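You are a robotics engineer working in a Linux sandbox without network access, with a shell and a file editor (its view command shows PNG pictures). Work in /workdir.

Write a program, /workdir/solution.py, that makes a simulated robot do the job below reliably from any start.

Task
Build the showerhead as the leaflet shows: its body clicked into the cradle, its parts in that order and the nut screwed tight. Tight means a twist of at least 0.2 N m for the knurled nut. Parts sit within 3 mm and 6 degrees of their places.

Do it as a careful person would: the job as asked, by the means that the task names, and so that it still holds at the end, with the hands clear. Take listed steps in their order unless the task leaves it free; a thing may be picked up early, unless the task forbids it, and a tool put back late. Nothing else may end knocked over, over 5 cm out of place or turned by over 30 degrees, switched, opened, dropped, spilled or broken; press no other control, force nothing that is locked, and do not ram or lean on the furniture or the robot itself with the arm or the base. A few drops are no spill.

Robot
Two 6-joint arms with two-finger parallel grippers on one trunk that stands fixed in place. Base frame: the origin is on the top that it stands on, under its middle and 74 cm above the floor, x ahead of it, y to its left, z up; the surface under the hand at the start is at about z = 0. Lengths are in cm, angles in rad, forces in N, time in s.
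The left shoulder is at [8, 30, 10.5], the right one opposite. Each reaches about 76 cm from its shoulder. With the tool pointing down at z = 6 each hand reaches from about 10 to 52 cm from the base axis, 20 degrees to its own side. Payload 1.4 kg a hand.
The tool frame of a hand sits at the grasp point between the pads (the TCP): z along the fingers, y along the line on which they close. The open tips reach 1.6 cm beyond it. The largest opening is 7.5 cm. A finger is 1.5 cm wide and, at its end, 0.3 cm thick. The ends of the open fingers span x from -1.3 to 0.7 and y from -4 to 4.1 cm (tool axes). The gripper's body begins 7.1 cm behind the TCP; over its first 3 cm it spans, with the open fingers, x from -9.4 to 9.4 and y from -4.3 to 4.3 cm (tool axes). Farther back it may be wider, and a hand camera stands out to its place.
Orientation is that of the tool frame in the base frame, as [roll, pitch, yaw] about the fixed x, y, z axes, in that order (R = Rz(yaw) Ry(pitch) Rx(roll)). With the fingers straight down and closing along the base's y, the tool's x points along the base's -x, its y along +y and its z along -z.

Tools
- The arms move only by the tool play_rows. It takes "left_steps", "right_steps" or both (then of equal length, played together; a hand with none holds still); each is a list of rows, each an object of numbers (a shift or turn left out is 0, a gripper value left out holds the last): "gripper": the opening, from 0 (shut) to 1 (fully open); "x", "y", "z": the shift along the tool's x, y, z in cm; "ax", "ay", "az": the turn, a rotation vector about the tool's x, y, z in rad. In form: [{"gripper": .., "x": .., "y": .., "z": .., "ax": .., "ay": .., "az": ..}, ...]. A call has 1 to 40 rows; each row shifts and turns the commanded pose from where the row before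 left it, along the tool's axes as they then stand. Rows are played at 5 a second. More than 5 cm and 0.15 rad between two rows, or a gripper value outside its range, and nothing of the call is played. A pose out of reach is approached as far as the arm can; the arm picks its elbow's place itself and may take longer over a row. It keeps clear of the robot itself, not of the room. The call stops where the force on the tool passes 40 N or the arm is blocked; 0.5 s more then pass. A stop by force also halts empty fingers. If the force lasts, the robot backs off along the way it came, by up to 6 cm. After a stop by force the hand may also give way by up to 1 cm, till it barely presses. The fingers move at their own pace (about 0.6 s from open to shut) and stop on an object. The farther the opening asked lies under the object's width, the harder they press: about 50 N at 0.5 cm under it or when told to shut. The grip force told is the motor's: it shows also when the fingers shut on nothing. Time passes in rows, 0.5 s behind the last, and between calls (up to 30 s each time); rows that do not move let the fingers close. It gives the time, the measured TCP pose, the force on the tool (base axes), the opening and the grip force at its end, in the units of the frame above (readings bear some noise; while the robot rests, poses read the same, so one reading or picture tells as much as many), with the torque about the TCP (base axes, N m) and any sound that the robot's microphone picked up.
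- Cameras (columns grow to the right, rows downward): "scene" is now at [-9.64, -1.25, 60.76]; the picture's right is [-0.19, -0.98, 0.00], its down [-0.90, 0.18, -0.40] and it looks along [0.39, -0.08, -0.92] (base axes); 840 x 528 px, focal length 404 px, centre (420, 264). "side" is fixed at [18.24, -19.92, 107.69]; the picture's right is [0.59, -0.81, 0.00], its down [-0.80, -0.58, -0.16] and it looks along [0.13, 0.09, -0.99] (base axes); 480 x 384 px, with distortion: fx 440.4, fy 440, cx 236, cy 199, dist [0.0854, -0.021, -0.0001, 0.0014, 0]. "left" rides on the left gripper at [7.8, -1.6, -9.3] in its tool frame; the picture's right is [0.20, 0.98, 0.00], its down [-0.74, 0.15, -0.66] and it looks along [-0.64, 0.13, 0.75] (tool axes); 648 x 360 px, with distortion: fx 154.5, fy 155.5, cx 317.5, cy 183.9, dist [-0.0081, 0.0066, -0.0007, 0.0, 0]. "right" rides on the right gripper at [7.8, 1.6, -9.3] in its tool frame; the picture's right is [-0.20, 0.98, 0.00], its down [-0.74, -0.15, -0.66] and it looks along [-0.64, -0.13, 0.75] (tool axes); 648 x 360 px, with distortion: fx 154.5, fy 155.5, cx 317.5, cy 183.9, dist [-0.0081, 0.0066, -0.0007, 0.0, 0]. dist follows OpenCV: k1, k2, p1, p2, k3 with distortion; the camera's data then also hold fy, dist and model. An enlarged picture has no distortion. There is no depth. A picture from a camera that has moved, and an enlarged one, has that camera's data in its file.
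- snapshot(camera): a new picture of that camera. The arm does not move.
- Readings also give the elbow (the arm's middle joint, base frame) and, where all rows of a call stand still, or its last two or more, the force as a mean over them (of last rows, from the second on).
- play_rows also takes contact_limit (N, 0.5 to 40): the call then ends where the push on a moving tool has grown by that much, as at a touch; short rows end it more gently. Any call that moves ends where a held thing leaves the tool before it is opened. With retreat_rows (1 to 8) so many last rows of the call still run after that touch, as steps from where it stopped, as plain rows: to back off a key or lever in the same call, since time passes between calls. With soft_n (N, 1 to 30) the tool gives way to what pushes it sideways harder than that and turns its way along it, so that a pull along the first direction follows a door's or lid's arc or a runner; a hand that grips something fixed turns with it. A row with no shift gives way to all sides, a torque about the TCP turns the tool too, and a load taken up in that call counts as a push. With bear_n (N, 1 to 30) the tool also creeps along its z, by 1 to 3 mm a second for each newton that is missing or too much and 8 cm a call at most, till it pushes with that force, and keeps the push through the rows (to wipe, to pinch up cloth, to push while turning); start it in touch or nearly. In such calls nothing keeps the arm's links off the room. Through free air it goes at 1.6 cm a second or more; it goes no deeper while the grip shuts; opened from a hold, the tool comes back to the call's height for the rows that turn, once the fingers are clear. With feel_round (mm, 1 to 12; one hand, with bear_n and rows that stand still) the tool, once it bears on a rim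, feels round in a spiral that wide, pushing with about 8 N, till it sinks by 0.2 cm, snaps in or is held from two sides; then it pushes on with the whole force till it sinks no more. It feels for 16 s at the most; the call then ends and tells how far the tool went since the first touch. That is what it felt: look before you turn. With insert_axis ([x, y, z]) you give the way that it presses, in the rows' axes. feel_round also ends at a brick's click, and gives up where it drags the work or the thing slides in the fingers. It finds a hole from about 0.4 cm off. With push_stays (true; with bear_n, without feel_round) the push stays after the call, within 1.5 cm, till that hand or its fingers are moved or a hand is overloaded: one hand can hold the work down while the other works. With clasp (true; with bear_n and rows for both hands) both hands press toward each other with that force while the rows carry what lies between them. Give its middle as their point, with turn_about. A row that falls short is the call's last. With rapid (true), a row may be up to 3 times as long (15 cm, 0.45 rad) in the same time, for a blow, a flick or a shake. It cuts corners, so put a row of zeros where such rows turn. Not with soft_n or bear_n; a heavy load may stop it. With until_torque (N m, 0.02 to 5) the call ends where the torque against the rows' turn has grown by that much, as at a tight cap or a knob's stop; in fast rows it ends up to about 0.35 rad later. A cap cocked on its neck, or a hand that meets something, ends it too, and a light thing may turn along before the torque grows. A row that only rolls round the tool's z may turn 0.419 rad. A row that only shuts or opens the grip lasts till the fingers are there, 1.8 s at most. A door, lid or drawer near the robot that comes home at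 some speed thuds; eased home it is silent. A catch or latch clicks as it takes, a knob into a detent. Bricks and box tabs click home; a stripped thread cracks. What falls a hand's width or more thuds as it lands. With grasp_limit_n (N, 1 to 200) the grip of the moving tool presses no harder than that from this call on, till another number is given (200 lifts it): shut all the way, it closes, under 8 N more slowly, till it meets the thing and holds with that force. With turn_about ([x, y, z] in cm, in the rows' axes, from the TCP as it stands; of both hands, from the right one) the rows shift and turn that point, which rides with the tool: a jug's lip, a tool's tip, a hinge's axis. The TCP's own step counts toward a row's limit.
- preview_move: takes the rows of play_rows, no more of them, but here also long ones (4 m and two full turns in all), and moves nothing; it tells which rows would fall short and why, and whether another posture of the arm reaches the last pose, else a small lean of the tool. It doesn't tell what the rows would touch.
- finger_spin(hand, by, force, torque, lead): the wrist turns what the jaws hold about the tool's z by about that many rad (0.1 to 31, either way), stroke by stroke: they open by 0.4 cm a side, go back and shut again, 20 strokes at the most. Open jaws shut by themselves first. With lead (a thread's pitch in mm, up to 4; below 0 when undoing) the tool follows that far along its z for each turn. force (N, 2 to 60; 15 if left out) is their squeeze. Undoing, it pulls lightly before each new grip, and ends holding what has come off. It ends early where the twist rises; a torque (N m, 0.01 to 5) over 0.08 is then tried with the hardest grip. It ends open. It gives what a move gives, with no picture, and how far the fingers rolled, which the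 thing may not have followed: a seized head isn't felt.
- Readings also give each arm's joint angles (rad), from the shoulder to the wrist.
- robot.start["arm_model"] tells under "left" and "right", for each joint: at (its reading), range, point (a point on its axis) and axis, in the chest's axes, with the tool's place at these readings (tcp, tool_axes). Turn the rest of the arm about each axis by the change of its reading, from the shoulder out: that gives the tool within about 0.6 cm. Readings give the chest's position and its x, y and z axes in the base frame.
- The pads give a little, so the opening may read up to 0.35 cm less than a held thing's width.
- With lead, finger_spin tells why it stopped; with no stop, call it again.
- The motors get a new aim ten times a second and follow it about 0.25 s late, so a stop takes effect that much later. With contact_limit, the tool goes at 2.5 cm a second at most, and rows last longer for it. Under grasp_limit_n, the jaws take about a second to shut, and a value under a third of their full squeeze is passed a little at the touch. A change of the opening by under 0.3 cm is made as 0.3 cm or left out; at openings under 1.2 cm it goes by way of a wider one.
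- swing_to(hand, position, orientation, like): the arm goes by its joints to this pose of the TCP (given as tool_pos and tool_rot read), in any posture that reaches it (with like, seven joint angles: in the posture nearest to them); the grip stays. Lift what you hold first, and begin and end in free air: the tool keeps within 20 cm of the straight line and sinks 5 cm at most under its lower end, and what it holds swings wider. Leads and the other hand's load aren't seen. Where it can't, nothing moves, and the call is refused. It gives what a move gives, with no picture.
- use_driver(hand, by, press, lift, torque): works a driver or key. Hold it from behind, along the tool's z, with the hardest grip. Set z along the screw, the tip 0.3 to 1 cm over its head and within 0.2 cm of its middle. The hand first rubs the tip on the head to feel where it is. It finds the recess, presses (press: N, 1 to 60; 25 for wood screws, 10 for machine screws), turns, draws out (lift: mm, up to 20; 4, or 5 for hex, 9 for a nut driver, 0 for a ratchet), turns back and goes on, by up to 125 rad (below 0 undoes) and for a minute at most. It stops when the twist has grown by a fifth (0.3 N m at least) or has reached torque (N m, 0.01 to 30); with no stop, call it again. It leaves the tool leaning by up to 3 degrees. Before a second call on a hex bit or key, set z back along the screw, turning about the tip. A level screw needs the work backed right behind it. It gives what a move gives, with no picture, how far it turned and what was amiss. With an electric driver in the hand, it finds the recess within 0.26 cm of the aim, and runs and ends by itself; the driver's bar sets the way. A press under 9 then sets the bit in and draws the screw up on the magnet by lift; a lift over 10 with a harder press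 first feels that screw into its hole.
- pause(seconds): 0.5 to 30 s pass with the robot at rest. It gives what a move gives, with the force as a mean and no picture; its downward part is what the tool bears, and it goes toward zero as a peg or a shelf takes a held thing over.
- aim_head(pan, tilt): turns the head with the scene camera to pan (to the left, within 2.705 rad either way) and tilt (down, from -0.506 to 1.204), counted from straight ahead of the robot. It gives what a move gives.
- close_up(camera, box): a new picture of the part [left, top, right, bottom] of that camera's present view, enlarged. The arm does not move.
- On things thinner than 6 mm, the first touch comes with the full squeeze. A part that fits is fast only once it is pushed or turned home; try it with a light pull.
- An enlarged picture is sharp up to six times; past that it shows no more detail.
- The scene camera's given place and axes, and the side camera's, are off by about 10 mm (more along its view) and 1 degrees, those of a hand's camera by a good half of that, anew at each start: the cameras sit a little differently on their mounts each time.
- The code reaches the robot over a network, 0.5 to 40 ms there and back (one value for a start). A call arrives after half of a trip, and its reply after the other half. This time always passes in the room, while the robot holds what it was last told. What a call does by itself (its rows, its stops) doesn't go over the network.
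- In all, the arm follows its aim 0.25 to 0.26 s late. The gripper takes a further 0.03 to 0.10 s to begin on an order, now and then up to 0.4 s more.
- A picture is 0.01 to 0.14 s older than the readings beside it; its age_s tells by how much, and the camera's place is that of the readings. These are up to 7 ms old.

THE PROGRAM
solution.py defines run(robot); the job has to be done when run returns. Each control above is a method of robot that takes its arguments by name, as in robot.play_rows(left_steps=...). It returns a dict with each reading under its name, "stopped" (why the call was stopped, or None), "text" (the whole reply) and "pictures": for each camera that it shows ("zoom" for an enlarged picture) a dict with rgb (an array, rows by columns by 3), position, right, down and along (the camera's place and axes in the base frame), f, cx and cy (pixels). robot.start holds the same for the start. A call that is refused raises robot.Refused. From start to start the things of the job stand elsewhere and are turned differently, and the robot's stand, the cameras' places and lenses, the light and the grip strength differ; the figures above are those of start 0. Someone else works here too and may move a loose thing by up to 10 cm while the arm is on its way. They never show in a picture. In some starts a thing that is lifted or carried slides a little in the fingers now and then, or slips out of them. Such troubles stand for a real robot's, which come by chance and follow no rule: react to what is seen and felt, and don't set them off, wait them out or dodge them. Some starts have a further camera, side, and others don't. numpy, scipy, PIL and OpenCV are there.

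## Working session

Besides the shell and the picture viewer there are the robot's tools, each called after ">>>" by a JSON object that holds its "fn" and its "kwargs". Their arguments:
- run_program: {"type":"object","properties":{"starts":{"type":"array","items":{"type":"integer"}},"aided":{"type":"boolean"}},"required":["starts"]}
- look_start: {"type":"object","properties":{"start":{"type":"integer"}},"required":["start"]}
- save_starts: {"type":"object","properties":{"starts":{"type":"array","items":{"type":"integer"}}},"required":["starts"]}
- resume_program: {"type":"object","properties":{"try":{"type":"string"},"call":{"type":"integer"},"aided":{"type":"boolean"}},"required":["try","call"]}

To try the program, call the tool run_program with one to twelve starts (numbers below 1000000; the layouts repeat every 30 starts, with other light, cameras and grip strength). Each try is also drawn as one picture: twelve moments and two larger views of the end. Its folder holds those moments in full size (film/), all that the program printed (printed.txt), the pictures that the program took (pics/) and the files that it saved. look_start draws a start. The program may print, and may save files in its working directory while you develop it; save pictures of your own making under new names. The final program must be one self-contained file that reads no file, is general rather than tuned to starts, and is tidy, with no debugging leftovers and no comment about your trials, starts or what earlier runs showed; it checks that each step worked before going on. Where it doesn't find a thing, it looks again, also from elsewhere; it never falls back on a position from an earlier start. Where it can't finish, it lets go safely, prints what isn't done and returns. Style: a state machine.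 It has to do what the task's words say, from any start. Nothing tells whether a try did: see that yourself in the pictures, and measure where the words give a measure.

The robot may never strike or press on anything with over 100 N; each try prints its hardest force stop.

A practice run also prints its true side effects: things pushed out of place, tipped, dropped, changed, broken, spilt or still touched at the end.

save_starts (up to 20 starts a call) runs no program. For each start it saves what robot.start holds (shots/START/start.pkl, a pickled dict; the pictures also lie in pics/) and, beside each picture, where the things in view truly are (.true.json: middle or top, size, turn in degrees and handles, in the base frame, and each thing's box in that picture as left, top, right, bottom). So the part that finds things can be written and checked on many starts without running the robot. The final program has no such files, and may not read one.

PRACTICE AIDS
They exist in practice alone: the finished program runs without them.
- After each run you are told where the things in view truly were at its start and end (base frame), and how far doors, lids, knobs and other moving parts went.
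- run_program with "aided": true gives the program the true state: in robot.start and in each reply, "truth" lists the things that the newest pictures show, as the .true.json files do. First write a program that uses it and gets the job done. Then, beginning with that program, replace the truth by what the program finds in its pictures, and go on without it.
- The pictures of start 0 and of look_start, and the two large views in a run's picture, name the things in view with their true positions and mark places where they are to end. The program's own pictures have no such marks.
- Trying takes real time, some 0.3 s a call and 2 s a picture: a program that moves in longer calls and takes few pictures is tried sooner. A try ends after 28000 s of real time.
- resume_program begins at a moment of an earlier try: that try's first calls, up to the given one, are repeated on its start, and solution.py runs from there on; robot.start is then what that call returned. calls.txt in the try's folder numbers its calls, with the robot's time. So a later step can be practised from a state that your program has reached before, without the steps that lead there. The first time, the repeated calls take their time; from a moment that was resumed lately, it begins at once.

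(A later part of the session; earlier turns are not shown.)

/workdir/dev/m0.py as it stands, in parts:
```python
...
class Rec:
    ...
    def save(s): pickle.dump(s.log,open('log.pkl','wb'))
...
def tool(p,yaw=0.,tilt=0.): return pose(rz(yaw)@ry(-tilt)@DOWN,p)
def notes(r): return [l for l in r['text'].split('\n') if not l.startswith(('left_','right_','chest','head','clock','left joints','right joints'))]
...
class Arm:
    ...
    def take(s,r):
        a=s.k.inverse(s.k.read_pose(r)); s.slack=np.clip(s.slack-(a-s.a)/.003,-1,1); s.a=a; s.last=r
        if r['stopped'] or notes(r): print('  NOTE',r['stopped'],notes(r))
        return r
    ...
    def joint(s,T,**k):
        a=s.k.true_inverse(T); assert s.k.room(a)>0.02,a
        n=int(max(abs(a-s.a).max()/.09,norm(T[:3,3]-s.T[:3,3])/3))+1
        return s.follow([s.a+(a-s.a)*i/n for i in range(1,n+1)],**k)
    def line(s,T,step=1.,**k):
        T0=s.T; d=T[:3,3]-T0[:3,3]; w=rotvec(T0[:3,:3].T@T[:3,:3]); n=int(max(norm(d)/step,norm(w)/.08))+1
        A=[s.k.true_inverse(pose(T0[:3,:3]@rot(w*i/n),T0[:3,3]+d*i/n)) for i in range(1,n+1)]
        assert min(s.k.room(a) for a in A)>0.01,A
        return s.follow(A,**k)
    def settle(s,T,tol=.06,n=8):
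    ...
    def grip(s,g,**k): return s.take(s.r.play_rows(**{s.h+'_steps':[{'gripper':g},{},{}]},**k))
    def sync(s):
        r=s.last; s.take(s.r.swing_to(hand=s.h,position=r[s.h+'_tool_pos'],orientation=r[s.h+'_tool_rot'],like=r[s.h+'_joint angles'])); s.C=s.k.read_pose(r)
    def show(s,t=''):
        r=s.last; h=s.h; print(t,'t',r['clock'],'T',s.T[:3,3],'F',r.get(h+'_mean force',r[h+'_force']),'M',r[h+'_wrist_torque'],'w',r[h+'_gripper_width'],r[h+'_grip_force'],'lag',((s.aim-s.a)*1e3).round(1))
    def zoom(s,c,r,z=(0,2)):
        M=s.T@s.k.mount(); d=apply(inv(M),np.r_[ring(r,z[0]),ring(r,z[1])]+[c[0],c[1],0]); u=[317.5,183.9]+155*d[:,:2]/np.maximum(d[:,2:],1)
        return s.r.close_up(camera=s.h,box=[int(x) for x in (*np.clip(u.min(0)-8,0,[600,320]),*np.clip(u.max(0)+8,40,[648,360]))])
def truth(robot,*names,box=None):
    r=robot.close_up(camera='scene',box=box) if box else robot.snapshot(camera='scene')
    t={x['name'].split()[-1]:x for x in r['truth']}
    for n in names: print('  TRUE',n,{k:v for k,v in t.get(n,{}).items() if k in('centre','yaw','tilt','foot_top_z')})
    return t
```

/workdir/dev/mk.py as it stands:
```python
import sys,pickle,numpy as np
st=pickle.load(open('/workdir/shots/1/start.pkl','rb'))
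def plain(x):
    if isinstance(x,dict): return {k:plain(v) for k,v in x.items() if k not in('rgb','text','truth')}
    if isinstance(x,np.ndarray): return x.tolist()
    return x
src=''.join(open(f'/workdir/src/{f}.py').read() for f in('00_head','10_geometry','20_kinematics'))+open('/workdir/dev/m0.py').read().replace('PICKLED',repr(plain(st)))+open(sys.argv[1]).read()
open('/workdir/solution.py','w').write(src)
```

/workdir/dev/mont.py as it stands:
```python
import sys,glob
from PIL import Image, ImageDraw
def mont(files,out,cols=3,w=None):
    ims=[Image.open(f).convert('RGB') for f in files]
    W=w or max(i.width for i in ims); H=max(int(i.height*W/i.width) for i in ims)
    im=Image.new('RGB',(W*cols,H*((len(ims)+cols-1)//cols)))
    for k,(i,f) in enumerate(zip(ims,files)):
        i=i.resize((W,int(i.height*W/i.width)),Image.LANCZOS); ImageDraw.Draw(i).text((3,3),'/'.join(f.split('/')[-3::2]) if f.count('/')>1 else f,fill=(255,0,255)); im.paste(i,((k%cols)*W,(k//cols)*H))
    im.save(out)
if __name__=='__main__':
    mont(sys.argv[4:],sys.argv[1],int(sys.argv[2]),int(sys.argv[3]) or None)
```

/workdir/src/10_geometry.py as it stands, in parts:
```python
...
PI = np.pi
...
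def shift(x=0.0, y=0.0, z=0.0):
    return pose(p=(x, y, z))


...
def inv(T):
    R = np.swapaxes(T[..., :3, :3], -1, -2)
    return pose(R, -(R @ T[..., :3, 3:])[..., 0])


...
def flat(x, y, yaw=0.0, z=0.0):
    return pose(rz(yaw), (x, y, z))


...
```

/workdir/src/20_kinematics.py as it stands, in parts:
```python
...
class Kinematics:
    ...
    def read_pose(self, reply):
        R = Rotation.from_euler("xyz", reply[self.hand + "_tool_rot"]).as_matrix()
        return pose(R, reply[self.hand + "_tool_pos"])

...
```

```bash
cd /workdir; d=$(ls -d runs/* | tail -1); cat $d/printed.txt; python dev/mont.py tmp/m.png 4 420 $d/pics/*zoom.png
```

```text
  settle 2.51/12 1.88/10 0.43/7
  settle 0.89/5
gripped t 9.9 T [ 45.528 -26.993   5.456] F [-1.87, 0.23, 3.12] M [-0.04, 0.12, -0.08] w 0.87 53.8 lag [-2.2 24.4  7.9 -7.5 14.1 10.4]
  TRUE body {'centre': [39.4, -31.3, 3.5], 'yaw': -144.0, 'tilt': 0, 'foot_top_z': [0.0, 7.0]}
lifted t 11.7 T [ 45.41  -27.002   7.784] F [-6.74, 0.08, -4.96] M [0.0, -0.15, -0.05] w 0.87 53.8 lag [ -1.5   4.6 -35.5  27.1  13.5   9.5]
  TRUE body {'centre': [39.3, -31.3, 5.9], 'yaw': -144.0, 'tilt': 1, 'foot_top_z': [2.2, 9.5]}
  TRUE body {'centre': [39.3, -31.3, 6.1], 'yaw': -144.0, 'tilt': 1, 'foot_top_z': [2.4, 9.7]}
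down t 17.8 T [ 45.426 -27.002   5.487] F [1.02, -0.44, 4.29] M [-0.03, -0.05, 0.08] w 0.87 53.8 lag [  5.6  17.   20.6 -24.9 -19.6  -9.5]
  TRUE body {'centre': [39.3, -31.2, 3.5], 'yaw': -144.0, 'tilt': 0, 'foot_top_z': [0.0, 7.0]}
[ 45.449 -26.733]
  settle 2.92/9 2.38/6 0.67/3
  settle 0.78/3
gripped t 31.1 T [ 45.477 -26.9     5.438] F [-1.66, -0.25, 3.06] M [-0.01, 0.1, -0.03] w 0.87 53.8 lag [  3.   24.2  10.4 -10.7  -9.3  -4.8]
  TRUE body {'centre': [39.2, -31.3, 3.5], 'yaw': -144.0, 'tilt': 0, 'foot_top_z': [0.0, 7.0]}
lifted t 32.9 T [ 45.494 -26.891   7.857] F [-10.14, -0.25, -4.55] M [0.12, -0.13, 0.09] w 0.87 54.1 lag [  2.5  17.7 -34.9  30.2 -11.7  -8. ]
  TRUE body {'centre': [39.4, -31.3, 5.9], 'yaw': -144.0, 'tilt': 0, 'foot_top_z': [2.4, 9.4]}
  TRUE body {'centre': [39.3, -31.2, 6.1], 'yaw': -144.0, 'tilt': 0, 'foot_top_z': [2.6, 9.6]}
down t 39.0 T [ 45.503 -26.855   5.442] F [0.99, -0.39, 4.3] M [-0.03, 0.06, 0.05] w 0.87 54.5 lag [  0.5  23.1  12.3 -11.5 -10.   -6.6]
  TRUE body {'centre': [39.3, -31.2, 3.5], 'yaw': -144.0, 'tilt': 0, 'foot_top_z': [0.0, 7.0]}
[ 45.449 -26.733]
  settle 5.30/11 3.61/6 3.11/5 0.87/8
  settle 1.49/1 0.92/5
gripped t 54.4 T [ 45.435 -26.679   7.018] F [-4.88, -0.06, 0.06] M [-0.09, 0.0, -0.05] w 0.65 54.7 lag [ -7.1  10.  -14.8  -5.   10.2   8.5]
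  TRUE body {'centre': [39.3, -31.1, 3.5], 'yaw': -144.0, 'tilt': 0, 'foot_top_z': [-0.1, 7.1]}
lifted t 56.2 T [ 45.236 -26.693   9.514] F [-9.36, -0.51, -5.03] M [0.04, -0.13, -0.09] w 0.65 54.3 lag [ -2.6  17.1 -34.   24.6   0.3  10.1]
  TRUE body {'centre': [39.1, -31.2, 6.1], 'yaw': -144.0, 'tilt': 1, 'foot_top_z': [2.5, 9.7]}
  TRUE body {'centre': [39.0, -31.2, 6.1], 'yaw': -144.0, 'tilt': 1, 'foot_top_z': [2.5, 9.7]}
down t 62.4 T [ 45.19  -26.815   6.994] F [5.17, -0.1, 3.67] M [-0.01, -0.02, 0.05] w 0.65 53.7 lag [  5.9   3.7  10.4 -16.8 -19.8  -1.2]
  TRUE body {'centre': [39.0, -31.2, 3.5], 'yaw': -144.0, 'tilt': 0, 'foot_top_z': [0.0, 7.0]}
[ 45.149 -26.733]
  settle 1.81/4 1.06/4 0.88/4
gripped t 74.5 T [ 36.383 -33.071   2.105] F [0.3, 0.85, -0.48] M [-0.05, 0.1, 0.01] w 2.47 53.7 lag [ -7.2 -17.   -8.4  -4.1  -6.5   3.6]
  TRUE body {'centre': [39.0, -31.1, 3.5], 'yaw': -145.0, 'tilt': 0, 'foot_top_z': [0.0, 7.0]}
lifted t 76.3 T [ 35.902 -33.069   4.503] F [-0.31, 0.11, -5.74] M [0.0, 0.03, 0.01] w 2.47 53.8 lag [  0.5 -32.  -25.4   9.5 -13.4   3.1]
  TRUE body {'centre': [38.6, -31.1, 5.8], 'yaw': -145.0, 'tilt': 2, 'foot_top_z': [2.0, 9.7]}
  TRUE body {'centre': [38.6, -31.3, 6.2], 'yaw': -145.0, 'tilt': 1, 'foot_top_z': [2.5, 9.9]}
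down t 82.7 T [ 36.093 -33.264   2.094] F [0.55, -1.06, 2.76] M [0.1, -0.14, -0.04] w 2.47 53.8 lag [  7.6  19.3   8.5 -15.6   1.7   3.1]
  TRUE body {'centre': [38.7, -31.3, 3.5], 'yaw': -145.0, 'tilt': 0, 'foot_top_z': [0.0, 7.0]}
```

View /workdir/tmp/m.png

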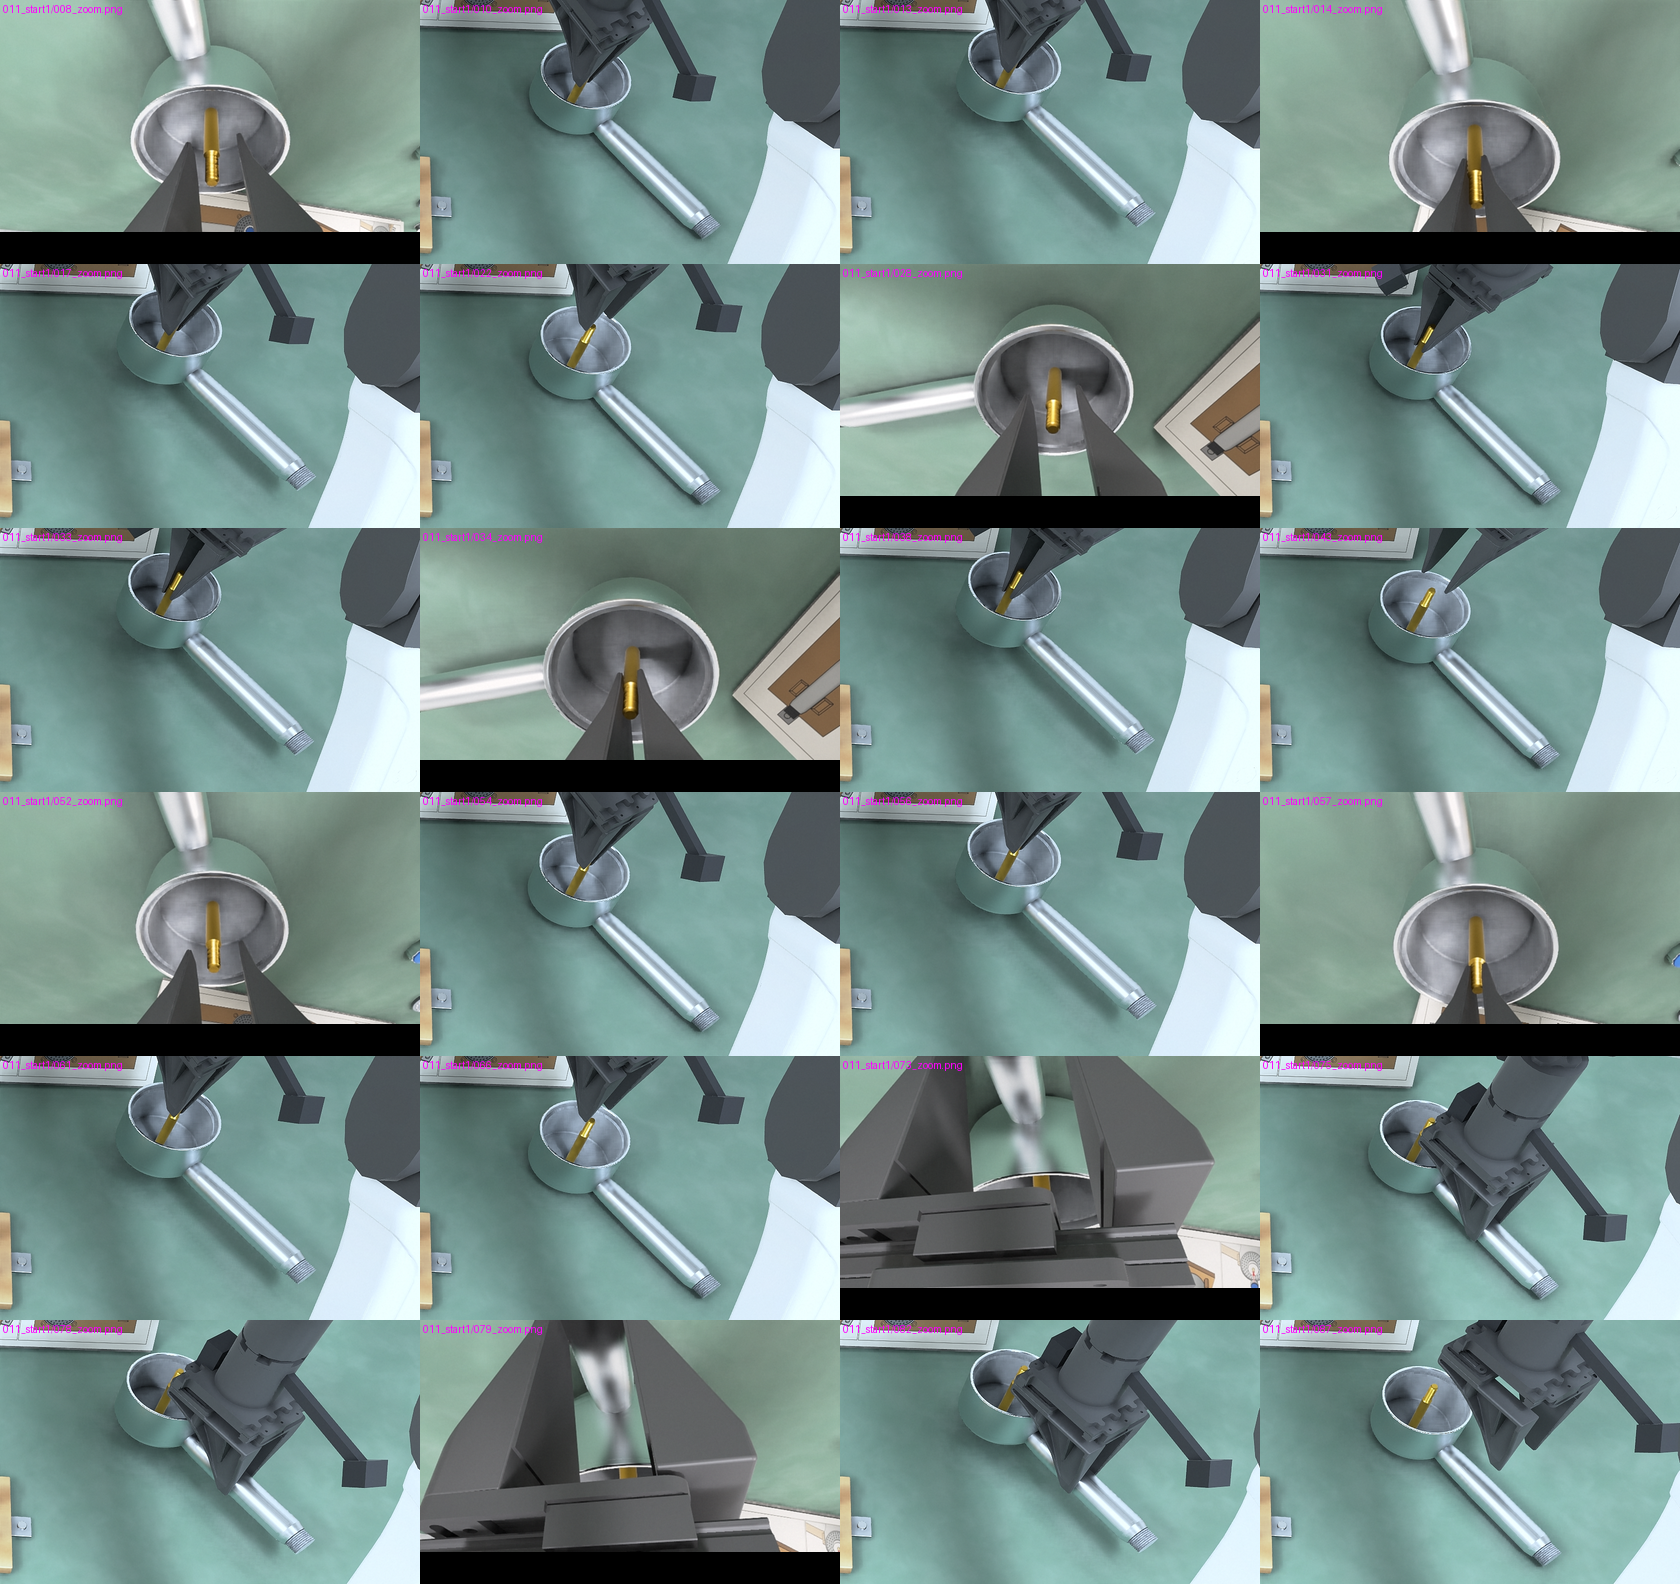

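```bash
cd /workdir; cat > dev/e6.py <<'E'
def run(robot):
    robot=Rec(robot)
    try: go(robot)
    finally: robot.save()
def pad(p,yaw,tilt): return tool(p,yaw,tilt)@shift(-.15,0,-1.05)
def go(robot):
    R=Arm(robot,'right'); R.sync(); R.grip(.4)
    cup=np.array([45.63,-26.94]); hd=np.radians(-145); box=[340,160,520,280]; C=np.array([30.98,8.17])
    T=pad([*cup,4.4],hd+PI,.35); up=shift(z=5)@T
    R.joint(up); R.settle(up,.1); R.line(T); R.settle(T,.06); R.grip(0); held=inv(R.T)@flat(*cup,hd)
    R.line(up); R.joint(flat(*C,-PI/2,5.2)@inv(held)); R.settle(flat(*C,-PI/2,4.8)@inv(held)); truth(robot,'body',box=box); R.zoom(C,8,(0,9))
    for z in (4,3.5,3,2.5,2,1.6,1.2,.8,.4,0,-.5,-1):
        r=R.line(flat(*C,-PI/2,z)@inv(held),step=.3,hold=3); R.show('z %.1f'%z); t=truth(robot,'body',box=box)
        if 'click' in r['text']: break
    R.zoom(C,8,(0,9))
    R.line(R.T); R.grip(.4); R.line(shift(z=5)@R.T); R.zoom(C,8,(0,9)); truth(robot,'body',box=box)
    R.joint(tool([35,-25,10],0,.2))
E
python dev/mk.py dev/e6.py
```

```text
(no output)
```

>>> {"fn": "run_program", "kwargs": {"starts": [1], "aided": true}}

```text
start 1: the program ran to its end; ended at 56 s after 50 calls; force stops 0; side effects: none; picture: runs/012_start1/film.png
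truly, at the start (base frame, cm): mesh strainer middle [6.5, 16.2, 0.4], turned -173.0 degrees; pleated filter middle [54.2, 22.1, 0.5], turned -55.0 degrees; bead cartridge middle [15.3, -0.2, 0.5], turned -121.0 degrees; spray rotor middle [48.8, 32.8, 0.4], turned 5.0 degrees; spindle seal middle [22.6, 4.3, 0.4], turned 35.0 degrees; spray plate middle [46.2, 10.9, 0.8], turned -170.0 degrees; showerhead body middle [39.4, -31.3, 3.5], turned -145.0 degrees; knurled nut middle [41.8, -4.7, 0.7], turned 174.0 degrees; showerhead leaflet middle [65.5, -6.9, 13.3], turned -88.0 degrees
truly, at the end (base frame, cm): mesh strainer middle [6.5, 16.2, 0.4], turned -173.0 degrees; pleated filter middle [54.2, 22.1, 0.5], turned -55.0 degrees; bead cartridge middle [15.3, -0.2, 0.5], turned -121.0 degrees; spray rotor middle [48.8, 32.8, 0.4], turned 5.0 degrees; spindle seal middle [22.6, 4.3, 0.4], turned 35.0 degrees; spray plate middle [46.2, 10.9, 0.8], turned -170.0 degrees; showerhead body middle [31.0, 0.4, 4.8], turned -90.0 degrees; knurled nut middle [41.8, -4.7, 0.7], turned 174.0 degrees; showerhead leaflet middle [65.5, -6.9, 13.3], turned -88.0 degrees
.8 -23.8  14.7 -26.5 -15.2  12.4]
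  TRUE body {'centre': [31.0, 0.4, 6.3], 'yaw': -89.0, 'tilt': 3, 'foot_top_z': [2.2, 10.5]}
z 3.0 t 30.2 T [30.846  7.655  8.282] F [5.45, 6.48, 2.42] M [0.03, 0.12, -0.04] w 0.87 53.9 lag [  3.8 -24.1  19.  -31.2 -14.6   4.6]
  TRUE body {'centre': [31.0, 0.4, 6.0], 'yaw': -89.0, 'tilt': 3, 'foot_top_z': [1.8, 10.1]}
z 2.5 t 31.8 T [30.879  7.67   7.775] F [4.89, 5.91, 1.65] M [0.0, 0.11, 0.02] w 0.87 54.7 lag [  3.9 -23.1  16.7 -27.7 -13.1   5.3]
  TRUE body {'centre': [31.0, 0.4, 5.4], 'yaw': -89.0, 'tilt': 3, 'foot_top_z': [1.3, 9.6]}
z 2.0 t 33.4 T [30.887  7.679  7.242] F [5.87, 7.72, 2.25] M [-0.25, 0.11, -0.06] w 0.87 53.9 lag [  4.7 -25.   18.4 -28.9  -2.7   9.6]
  TRUE body {'centre': [31.0, 0.3, 5.0], 'yaw': -89.0, 'tilt': 2, 'foot_top_z': [1.1, 8.9]}
z 1.6 t 35.0 T [30.946  7.645  6.998] F [5.34, 7.06, 2.57] M [-0.22, 0.11, 0.04] w 0.87 54.0 lag [  4.3 -23.7  22.7 -32.8  -9.3  -7.3]
  TRUE body {'centre': [31.1, 0.3, 4.9], 'yaw': -90.0, 'tilt': 1, 'foot_top_z': [1.2, 8.6]}
z 1.2 t 36.6 T [30.939  7.718  6.766] F [5.95, 7.99, 4.44] M [-0.26, -0.01, -0.14] w 0.87 53.5 lag [  3.6 -22.7  27.5 -35.6  16.7  13.5]
  TRUE body {'centre': [31.1, 0.3, 4.8], 'yaw': -90.0, 'tilt': 0, 'foot_top_z': [1.3, 8.3]}
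z 0.8 t 38.4 T [30.938  7.719  6.742] F [6.02, 7.86, 5.73] M [-0.31, 0.1, -0.13] w 0.87 54.1 lag [  3.6 -14.7  29.5 -39.   16.7  12.7]
  TRUE body {'centre': [31.1, 0.4, 4.8], 'yaw': -90.0, 'tilt': 0, 'foot_top_z': [1.3, 8.3]}
z 0.4 t 40.4 T [30.909  7.769  6.655] F [4.02, 5.03, 11.32] M [-0.37, 0.07, -0.04] w 0.87 53.8 lag [  2.3  31.9  33.1 -42.8  16.7  11.3]
  TRUE body {'centre': [31.1, 0.4, 4.8], 'yaw': -90.0, 'tilt': 0, 'foot_top_z': [1.3, 8.3]}
z 0.0 t 42.5 T [30.908  7.783  6.633] F [3.14, 3.9, 12.38] M [-0.29, -0.01, -0.01] w 0.87 54.3 lag [  0.1  31.3  49.3 -59.7  14.9   9.5]
  TRUE body {'centre': [31.1, 0.4, 4.8], 'yaw': -90.0, 'tilt': 0, 'foot_top_z': [1.3, 8.3]}
z -0.5 t 44.9 T [30.91   7.779  6.612] F [2.97, 3.49, 13.41] M [-0.29, 0.14, 0.01] w 0.91 54.4 lag [  0.3  43.4  47.6 -60.6  10.3   5.2]
  TRUE body {'centre': [31.1, 0.4, 4.8], 'yaw': -90.0, 'tilt': 0, 'foot_top_z': [1.3, 8.3]}
z -1.0 t 47.7 T [30.902  7.793  6.587] F [2.89, 3.13, 15.42] M [-0.25, 0.19, -0.01] w 0.91 54.1 lag [  1.3  53.   50.1 -65.6  12.2  11.2]
  TRUE body {'centre': [31.0, 0.4, 4.8], 'yaw': -90.0, 'tilt': 0, 'foot_top_z': [1.3, 8.3]}
  TRUE body {'centre': [31.0, 0.4, 4.8], 'yaw': -90.0, 'tilt': 0, 'foot_top_z': [1.3, 8.3]}
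```

```bash
cd /workdir; d=$(ls -d runs/* | tail -1); head -c 2500 $d/printed.txt; tail -3 $d/calls.txt; python dev/mont.py tmp/m.png 4 420 $d/pics/*zoom.png
```

```text
  settle 5.02/18 4.73/15 0.68/5
  settle 1.01/4 0.80/3 0.86/5 0.59/4
  settle 4.74/13 5.79/19 6.73/17 4.02/10 3.73/9 0.29/3
  TRUE body {'centre': [31.3, 0.7, 7.8], 'yaw': -89.0, 'tilt': 4, 'foot_top_z': [3.5, 12.0]}
z 4.0 t 27.1 T [30.956  7.827  9.289] F [5.36, 5.49, 1.44] M [0.0, 0.1, 0.04] w 0.87 53.5 lag [  4.2 -21.8  14.2 -18.4 -15.6  -8.8]
  TRUE body {'centre': [31.2, 0.6, 6.9], 'yaw': -89.0, 'tilt': 3, 'foot_top_z': [2.7, 11.1]}
z 3.5 t 28.6 T [30.854  7.671  8.693] F [5.13, 6.05, 1.49] M [0.04, 0.15, -0.07] w 0.87 54.0 lag [  3.8 -23.8  14.7 -26.5 -15.2  12.4]
  TRUE body {'centre': [31.0, 0.4, 6.3], 'yaw': -89.0, 'tilt': 3, 'foot_top_z': [2.2, 10.5]}
z 3.0 t 30.2 T [30.846  7.655  8.282] F [5.45, 6.48, 2.42] M [0.03, 0.12, -0.04] w 0.87 53.9 lag [  3.8 -24.1  19.  -31.2 -14.6   4.6]
  TRUE body {'centre': [31.0, 0.4, 6.0], 'yaw': -89.0, 'tilt': 3, 'foot_top_z': [1.8, 10.1]}
z 2.5 t 31.8 T [30.879  7.67   7.775] F [4.89, 5.91, 1.65] M [0.0, 0.11, 0.02] w 0.87 54.7 lag [  3.9 -23.1  16.7 -27.7 -13.1   5.3]
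  TRUE body {'centre': [31.0, 0.4, 5.4], 'yaw': -89.0, 'tilt': 3, 'foot_top_z': [1.3, 9.6]}
z 2.0 t 33.4 T [30.887  7.679  7.242] F [5.87, 7.72, 2.25] M [-0.25, 0.11, -0.06] w 0.87 53.9 lag [  4.7 -25.   18.4 -28.9  -2.7   9.6]
  TRUE body {'centre': [31.0, 0.3, 5.0], 'yaw': -89.0, 'tilt': 2, 'foot_top_z': [1.1, 8.9]}
z 1.6 t 35.0 T [30.946  7.645  6.998] F [5.34, 7.06, 2.57] M [-0.22, 0.11, 0.04] w 0.87 54.0 lag [  4.3 -23.7  22.7 -32.8  -9.3  -7.3]
  TRUE body {'centre': [31.1, 0.3, 4.9], 'yaw': -90.0, 'tilt': 1, 'foot_top_z': [1.2, 8.6]}
z 1.2 t 36.6 T [30.939  7.718  6.766] F [5.95, 7.99, 4.44] M [-0.26, -0.01, -0.14] w 0.87 53.5 lag [  3.6 -22.7  27.5 -35.6  16.7  13.5]
  TRUE body {'centre': [31.1, 0.3, 4.8], 'yaw': -90.0, 'tilt': 0, 'foot_top_z': [1.3, 8.3]}
z 0.8 t 38.4 T [30.938  7.719  6.742] F [6.02, 7.86, 5.73] M [-0.31, 0.1, -0.13] w 0.87 54.1 lag [  3.6 -14.7  29.5 -39.   16.7  12.7]
  TRUE body {'centre': [31.1, 0.4, 4.8], 'yaw': -90.0, 'tilt': 0, 'foot_top_z': [1.3, 8.3]}
z 0.4 t 40.4 T [30.909  7.769  6.655] F [4.02, 5.03, 11.32] M [-0.37, 0.07, -0.04] w 0.87 53.8 lag [  2.3  31.9  33.1 -42.8  16.7  11.3]
  TRUE body {'centre': [31.1, 0.4, 4.8], 'yaw': -90.0, 'tilt': 0, 'foot_top_z': [1.3, 8.3]}
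z 0.0 t 42.5 T [30.908  7.783  6.633] F [3.14, 3.9, 12.38] M [-0.29, -0.01, -0.01] w 0.87 54.3 lag [  0.1  31.3  49.3 -59.7  14.9   9.5]
  TRUE body {'centre': [31.1, 0.4, 4.8], 'yaw': -90.0, 'tilt': 0, 'foot_top_z': [1.3, 8.3]}
z -0.5 t48 52.4 s close_up
49 52.5 s close_up
50 55.8 s play_rows
```

```bash
cd /workdir; d=$(ls -d runs/* | tail -1); grep -c NOTE $d/printed.txt; python - <<'E'
import pickle
L=pickle.load(open('/workdir/runs/012_start1/log.pkl','rb'))
ks=set()
for n,k,r in L: ks|=set(r)
print(ks)
print([t for t in L[-2][2]['truth'] if 'body' in t['name']])
E
ls $d/pics | tail; python dev/mont.py tmp/m.png 2 840 $(ls $d/pics/*zoom.png | tail -4) $(ls $d/pics/*zoom.png | head -2)
```

```text
0
{'right_wrist_torque', "right joints allow a turn about the tool's z of", 'arm_model', 'right_grip_force', '4.40 times; it has an f, cx and cy of its own', 'right_gripper_width', 'stopped', 'right_joint angles', 'head pan, tilt', 'text', 'left_joint angles', 'right_elbow', 'chest position', 'left_force', 'right_tool_rot', 'left_tool_pos', 'right_tool_pos', 'left_elbow', '1.51 times; it has an f, cx and cy of its own', 'cams', 'truth', 'left_gripper_width', 'right_mean force', 'left_grip_force', 'left_tool_rot', 'clock', 'wall', '1.82 times; it has an f, cx and cy of its own', 'right_force', 'chest axes', 'left_wrist_torque', '1.73 times; it has an f, cx and cy of its own', 'left_mean force'}
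[{'name': 'showerhead body', 'centre': [31.0, 0.4, 4.8], 'size': [24.6, 9.4, 7.0], 'yaw': -90.0, 'tilt': 0, 'foot_top_z': [1.3, 8.3]}]
048_zoom.json
048_zoom.png
051_zoom.json
051_zoom.png
052_zoom.json
052_zoom.png
056_zoom.json
056_zoom.png
057_zoom.json
057_zoom.png
```

View /workdir/tmp/m.png

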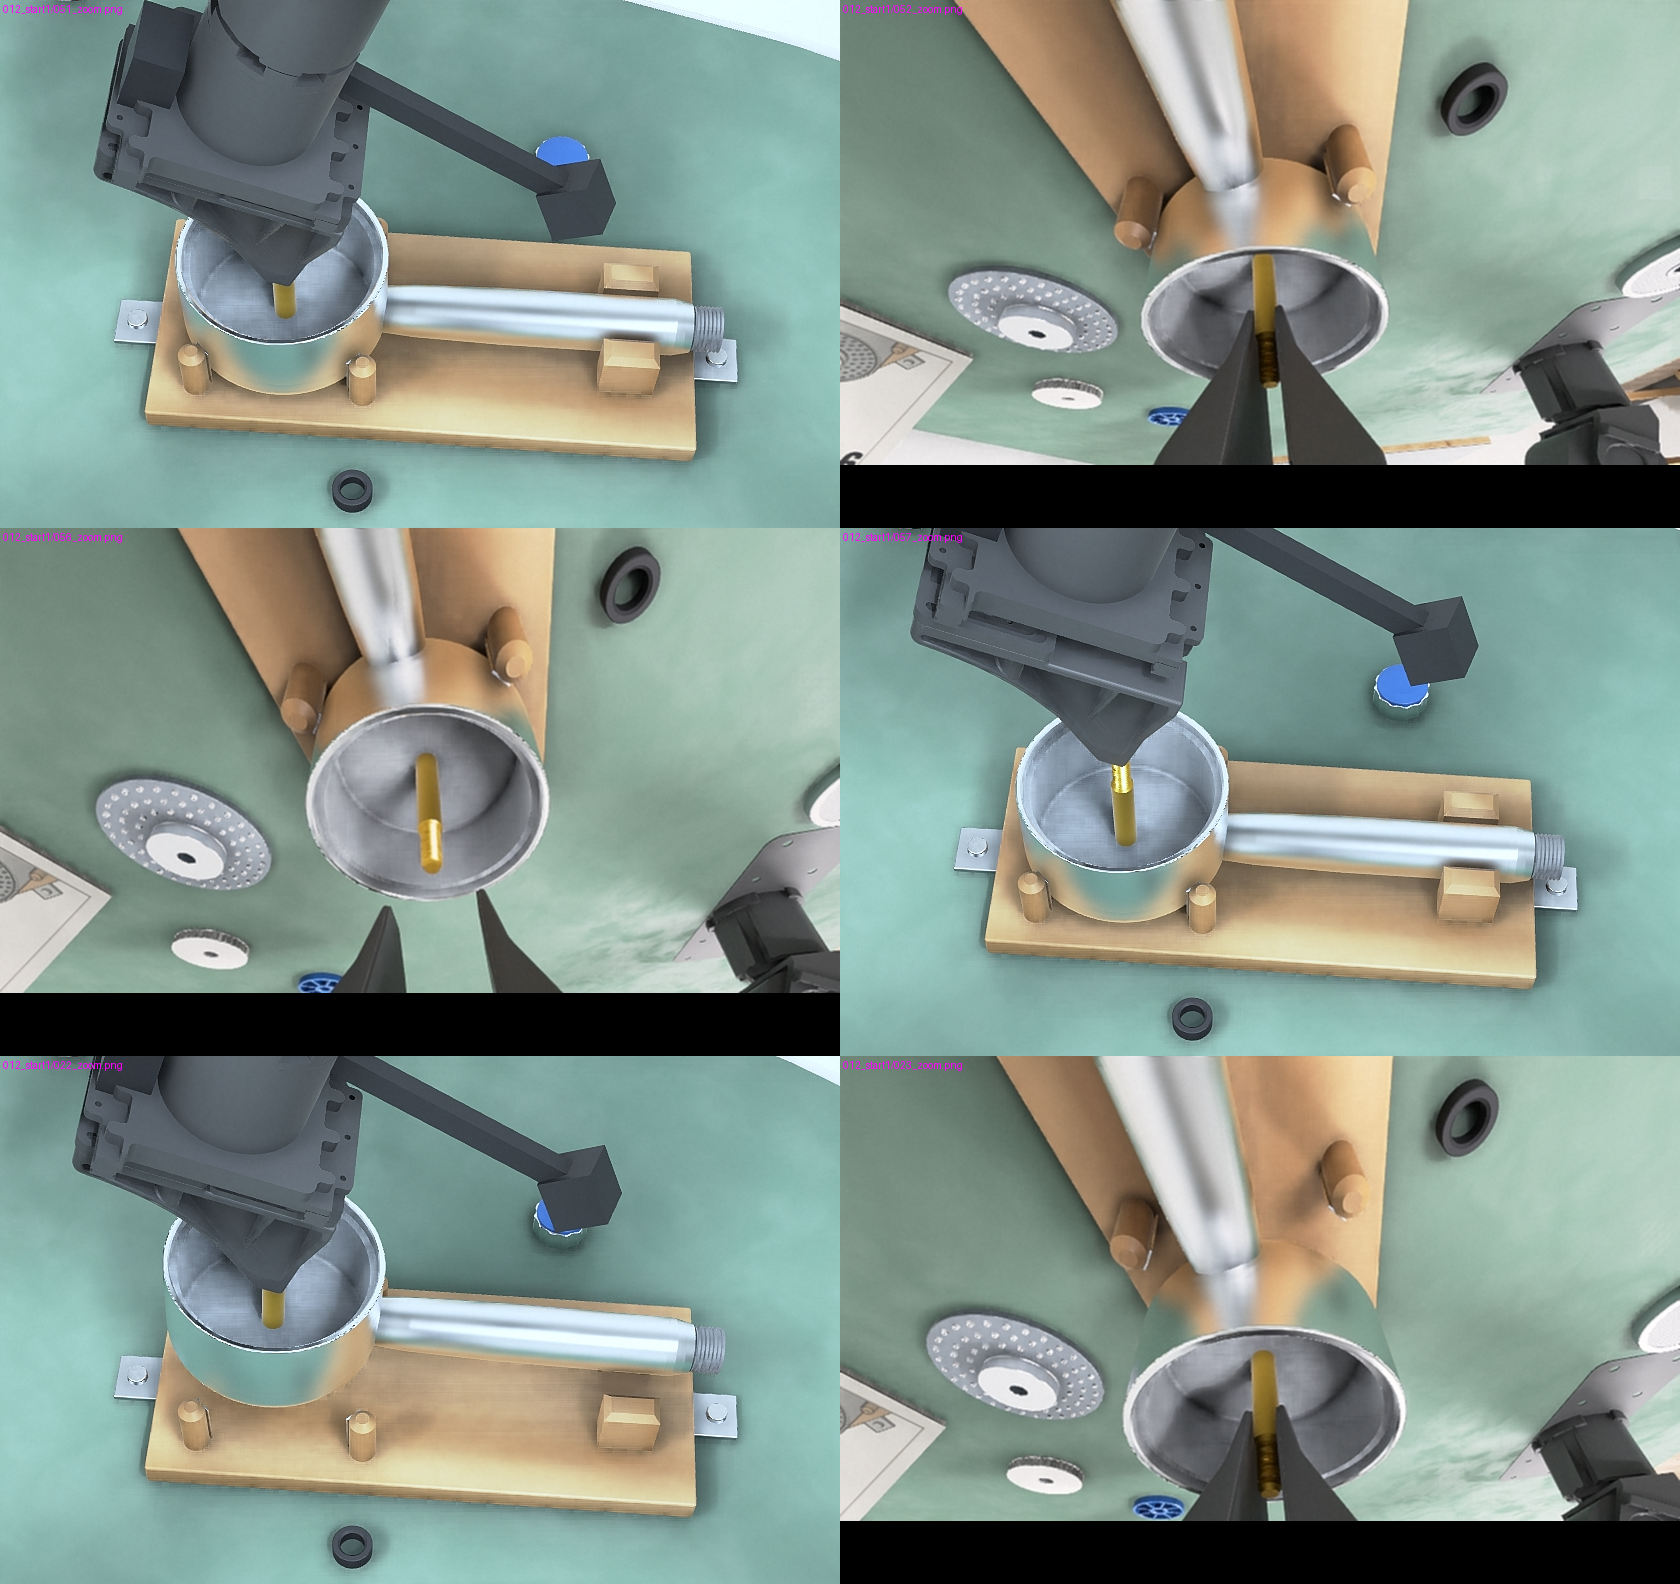

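```bash
cd /workdir; tail -10 runs/012_start1/calls.txt; cat > dev/e7.py <<'E'
def run(robot):
    robot=Rec(robot)
    try: go(robot)
    finally: robot.save()
def go(robot):
    R=Arm(robot,'right'); box=[340,160,520,280]; C=np.array([30.98,8.17]); R.show('start')
    def push(dz,**k):
        v=R.k.read_pose(R.last)[:3,:3].T@[0,0,dz]
        return R.take(robot.play_rows(right_steps=[dict(zip('xyz',map(float,v/2)))]*2+[{},{},{}],**k))
    for i in range(7):
        r=push(-.6); R.show('push'); truth(robot,'body',box=box)
        if r['stopped'] or notes(r): break
    for i in range(12):
        r=push(.6); R.show('pull'); t=truth(robot,'body',box=box)
        if r['stopped'] or t['body']['foot_top_z'][0]>1.6 or r['right_force'][2]<-12: break
E
python dev/mk.py dev/e7.py
```

```text
41 45.0 s close_up
42 47.7 s play_rows
43 47.7 s close_up
44 47.8 s close_up
45 48.9 s play_rows
46 50.3 s play_rows
47 52.4 s play_rows
48 52.4 s close_up
49 52.5 s close_up
50 55.8 s play_rows
```

>>> {"fn": "resume_program", "kwargs": {"try": "runs/012_start1", "call": 42, "aided": true}}

```text
start 1: the program ran to its end; ended at 72 s after 30 calls; force stops 0; side effects: sh body is still touched; picture: runs/013_start1/film.png
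truly, at the start (base frame, cm): mesh strainer middle [6.5, 16.2, 0.4], turned -173.0 degrees; pleated filter middle [54.2, 22.1, 0.5], turned -55.0 degrees; bead cartridge middle [15.3, -0.2, 0.5], turned -121.0 degrees; spray rotor middle [48.8, 32.8, 0.4], turned 5.0 degrees; spindle seal middle [22.6, 4.3, 0.4], turned 35.0 degrees; spray plate middle [46.2, 10.9, 0.8], turned -170.0 degrees; showerhead body middle [39.4, -31.3, 3.5], turned -145.0 degrees; knurled nut middle [41.8, -4.7, 0.7], turned 174.0 degrees; showerhead leaflet middle [65.5, -6.9, 13.3], turned -88.0 degrees
truly, at the end (base frame, cm): mesh strainer middle [6.5, 16.2, 0.4], turned -173.0 degrees; pleated filter middle [54.2, 22.1, 0.5], turned -55.0 degrees; bead cartridge middle [15.3, -0.2, 0.5], turned -121.0 degrees; spray rotor middle [48.8, 32.8, 0.4], turned 5.0 degrees; spindle seal middle [22.6, 4.3, 0.4], turned 35.0 degrees; spray plate middle [46.2, 10.9, 0.8], turned -170.0 degrees; showerhead body middle [31.0, 0.4, 4.7], turned -90.0 degrees; knurled nut middle [41.8, -4.7, 0.7], turned 174.0 degrees; showerhead leaflet middle [65.5, -6.9, 13.3], turned -88.0 degrees
.803  7.888  6.402] F [-4.77, -7.69, 11.7] M [0.0, 0.13, 0.01] w 0.91 53.9 lag [  0.8  22.1 -46.3  47.6  -7.1  -0.8]
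  TRUE body {'centre': [31.0, 0.5, 4.7], 'yaw': -90.0, 'tilt': 0, 'foot_top_z': [1.2, 8.2]}
pull t 57.2 T [30.747  7.824  6.435] F [-6.2, -9.5, 8.32] M [0.17, 0.08, -0.05] w 0.91 53.8 lag [  1.4  20.5 -41.1  38.6  -7.8  -0.6]
  TRUE body {'centre': [31.0, 0.4, 4.7], 'yaw': -90.0, 'tilt': 0, 'foot_top_z': [1.2, 8.2]}
pull t 58.8 T [30.757  7.835  6.479] F [-6.51, -9.38, 6.32] M [0.16, 0.02, -0.07] w 0.91 54.4 lag [  1.4  11.2 -24.   22.2  -7.7  -1.4]
  TRUE body {'centre': [31.0, 0.4, 4.7], 'yaw': -90.0, 'tilt': 0, 'foot_top_z': [1.2, 8.2]}
pull t 60.4 T [30.768  7.862  6.496] F [-6.35, -9.31, 4.11] M [0.18, -0.06, -0.08] w 0.91 53.8 lag [  1.6   5.8 -14.2  13.9  -8.   -0.5]
  TRUE body {'centre': [31.0, 0.4, 4.7], 'yaw': -90.0, 'tilt': 0, 'foot_top_z': [1.2, 8.2]}
pull t 62.0 T [30.756  7.876  6.519] F [-6.56, -9.43, 1.37] M [0.16, -0.08, -0.08] w 0.87 54.4 lag [ 2.2 -3.   2.  -1.7 -9.2 -0.9]
  TRUE body {'centre': [31.0, 0.4, 4.7], 'yaw': -90.0, 'tilt': 0, 'foot_top_z': [1.2, 8.2]}
pull t 63.5 T [30.749  7.842  6.553] F [-6.91, -9.12, -1.1] M [0.19, -0.16, -0.12] w 0.87 53.9 lag [  1.8  -9.7  15.2 -15.9  -7.9  -2.9]
  TRUE body {'centre': [31.0, 0.4, 4.7], 'yaw': -90.0, 'tilt': 0, 'foot_top_z': [1.2, 8.2]}
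pull t 65.1 T [30.748  7.852  6.576] F [-7.02, -9.65, -2.94] M [0.25, -0.14, -0.08] w 0.91 54.4 lag [  2.1 -17.9  30.1 -30.4  -9.7  -6.5]
  TRUE body {'centre': [31.0, 0.4, 4.7], 'yaw': -90.0, 'tilt': 0, 'foot_top_z': [1.2, 8.2]}
pull t 66.7 T [30.783  7.861  6.628] F [-7.75, -9.69, -5.37] M [0.22, -0.21, 0.0] w 0.91 53.6 lag [  2.4 -29.3  52.1 -50.8  -9.5 -12.5]
  TRUE body {'centre': [31.0, 0.4, 4.7], 'yaw': -90.0, 'tilt': 0, 'foot_top_z': [1.2, 8.2]}
pull t 68.3 T [30.798  7.853  6.652] F [-7.33, -10.31, -7.81] M [0.25, -0.25, -0.01] w 0.91 54.1 lag [  1.7 -37.3  66.8 -65.1  -9.3 -17. ]
  TRUE body {'centre': [31.0, 0.4, 4.7], 'yaw': -90.0, 'tilt': 0, 'foot_top_z': [1.2, 8.2]}
pull t 69.9 T [30.814  7.842  6.655] F [-7.99, -10.39, -9.53] M [0.29, -0.29, 0.02] w 0.91 54.6 lag [  1.1 -47.6  84.8 -82.3  -8.4 -20.9]
  TRUE body {'centre': [31.0, 0.4, 4.7], 'yaw': -90.0, 'tilt': 0, 'foot_top_z': [1.2, 8.2]}
pull t 71.5 T [30.834  7.831  6.676] F [-8.04, -10.54, -12.36] M [0.25, -0.32, 0.03] w 0.91 53.7 lag [   1.8  -59.9  107.  -103.3   -7.9  -25.5]
  TRUE body {'centre': [31.0, 0.4, 4.7], 'yaw': -90.0, 'tilt': 0, 'foot_top_z': [1.2, 8.2]}
```

```bash
cd /workdir; d=$(ls -d runs/* | tail -1); cut -c1-170 $d/printed.txt | head -30
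```

```text
start t 47.7 T [30.855  7.804  6.591] F [2.95, 3.15, 15.23] M [-0.25, 0.17, -0.01] w 0.91 53.8 lag [0. 0. 0. 0. 0. 0.]
push t 49.2 T [30.838  7.811  6.554] F [2.39, 1.83, 17.46] M [-0.29, 0.22, -0.01] w 0.91 54.5 lag [  0.9   9.9 -18.5  17.9  -2.5  -0.9]
  TRUE body {'centre': [31.0, 0.4, 4.8], 'yaw': -90.0, 'tilt': 0, 'foot_top_z': [1.3, 8.3]}
push t 50.8 T [30.833  7.849  6.54 ] F [1.71, 1.02, 18.85] M [-0.28, 0.26, 0.03] w 0.91 54.4 lag [  0.   16.4 -30.7  31.2  -4.    0.5]
  TRUE body {'centre': [31.0, 0.4, 4.8], 'yaw': -90.0, 'tilt': 0, 'foot_top_z': [1.3, 8.3]}
  NOTE None ['heard: snap']
push t 52.4 T [30.843  7.86   6.376] F [0.7, -0.81, 20.18] M [-0.17, 0.25, 0.01] w 0.91 53.8 lag [ -0.7  21.8 -46.7  48.2  -3.9   0.6]
  TRUE body {'centre': [31.0, 0.5, 4.7], 'yaw': -90.0, 'tilt': 0, 'foot_top_z': [1.2, 8.2]}
pull t 54.0 T [30.801  7.883  6.385] F [-1.94, -3.36, 15.86] M [-0.15, 0.21, 0.01] w 0.91 54.4 lag [  1.5  22.2 -47.2  48.3  -7.3  -1.5]
  TRUE body {'centre': [31.0, 0.5, 4.7], 'yaw': -90.0, 'tilt': 0, 'foot_top_z': [1.2, 8.2]}
pull t 55.6 T [30.803  7.888  6.402] F [-4.77, -7.69, 11.7] M [0.0, 0.13, 0.01] w 0.91 53.9 lag [  0.8  22.1 -46.3  47.6  -7.1  -0.8]
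  TRUE body {'centre': [31.0, 0.5, 4.7], 'yaw': -90.0, 'tilt': 0, 'foot_top_z': [1.2, 8.2]}
pull t 57.2 T [30.747  7.824  6.435] F [-6.2, -9.5, 8.32] M [0.17, 0.08, -0.05] w 0.91 53.8 lag [  1.4  20.5 -41.1  38.6  -7.8  -0.6]
  TRUE body {'centre': [31.0, 0.4, 4.7], 'yaw': -90.0, 'tilt': 0, 'foot_top_z': [1.2, 8.2]}
pull t 58.8 T [30.757  7.835  6.479] F [-6.51, -9.38, 6.32] M [0.16, 0.02, -0.07] w 0.91 54.4 lag [  1.4  11.2 -24.   22.2  -7.7  -1.4]
  TRUE body {'centre': [31.0, 0.4, 4.7], 'yaw': -90.0, 'tilt': 0, 'foot_top_z': [1.2, 8.2]}
pull t 60.4 T [30.768  7.862  6.496] F [-6.35, -9.31, 4.11] M [0.18, -0.06, -0.08] w 0.91 53.8 lag [  1.6   5.8 -14.2  13.9  -8.   -0.5]
  TRUE body {'centre': [31.0, 0.4, 4.7], 'yaw': -90.0, 'tilt': 0, 'foot_top_z': [1.2, 8.2]}
pull t 62.0 T [30.756  7.876  6.519] F [-6.56, -9.43, 1.37] M [0.16, -0.08, -0.08] w 0.87 54.4 lag [ 2.2 -3.   2.  -1.7 -9.2 -0.9]
  TRUE body {'centre': [31.0, 0.4, 4.7], 'yaw': -90.0, 'tilt': 0, 'foot_top_z': [1.2, 8.2]}
pull t 63.5 T [30.749  7.842  6.553] F [-6.91, -9.12, -1.1] M [0.19, -0.16, -0.12] w 0.87 53.9 lag [  1.8  -9.7  15.2 -15.9  -7.9  -2.9]
  TRUE body {'centre': [31.0, 0.4, 4.7], 'yaw': -90.0, 'tilt': 0, 'foot_top_z': [1.2, 8.2]}
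pull t 65.1 T [30.748  7.852  6.576] F [-7.02, -9.65, -2.94] M [0.25, -0.14, -0.08] w 0.91 54.4 lag [  2.1 -17.9  30.1 -30.4  -9.7  -6.5]
  TRUE body {'centre': [31.0, 0.4, 4.7], 'yaw': -90.0, 'tilt': 0, 'foot_top_z': [1.2, 8.2]}
pull t 66.7 T [30.783  7.861  6.628] F [-7.75, -9.69, -5.37] M [0.22, -0.21, 0.0] w 0.91 53.6 lag [  2.4 -29.3  52.1 -50.8  -9.5 -12.5]
  TRUE body {'centre': [31.0, 0.4, 4.7], 'yaw': -90.0, 'tilt': 0, 'foot_top_z': [1.2, 8.2]}
pull t 68.3 T [30.798  7.853  6.652] F [-7.33, -10.31, -7.81] M [0.25, -0.25, -0.01] w 0.91 54.1 lag [  1.7 -37.3  66.8 -65.1  -9.3 -17. ]
  TRUE body {'centre': [31.0, 0.4, 4.7], 'yaw': -90.0, 'tilt': 0, 'foot_top_z': [1.2, 8.2]}
pull t 69.9 T [30.814  7.842  6.655] F [-7.99, -10.39, -9.53] M [0.29, -0.29, 0.02] w 0.91 54.6 lag [  1.1 -47.6  84.8 -82.3  -8.4 -20.9]
  TRUE body {'centre': [31.0, 0.4, 4.7], 'yaw': -90.0, 'tilt': 0, 'foot_top_z': [1.2, 8.2]}
```

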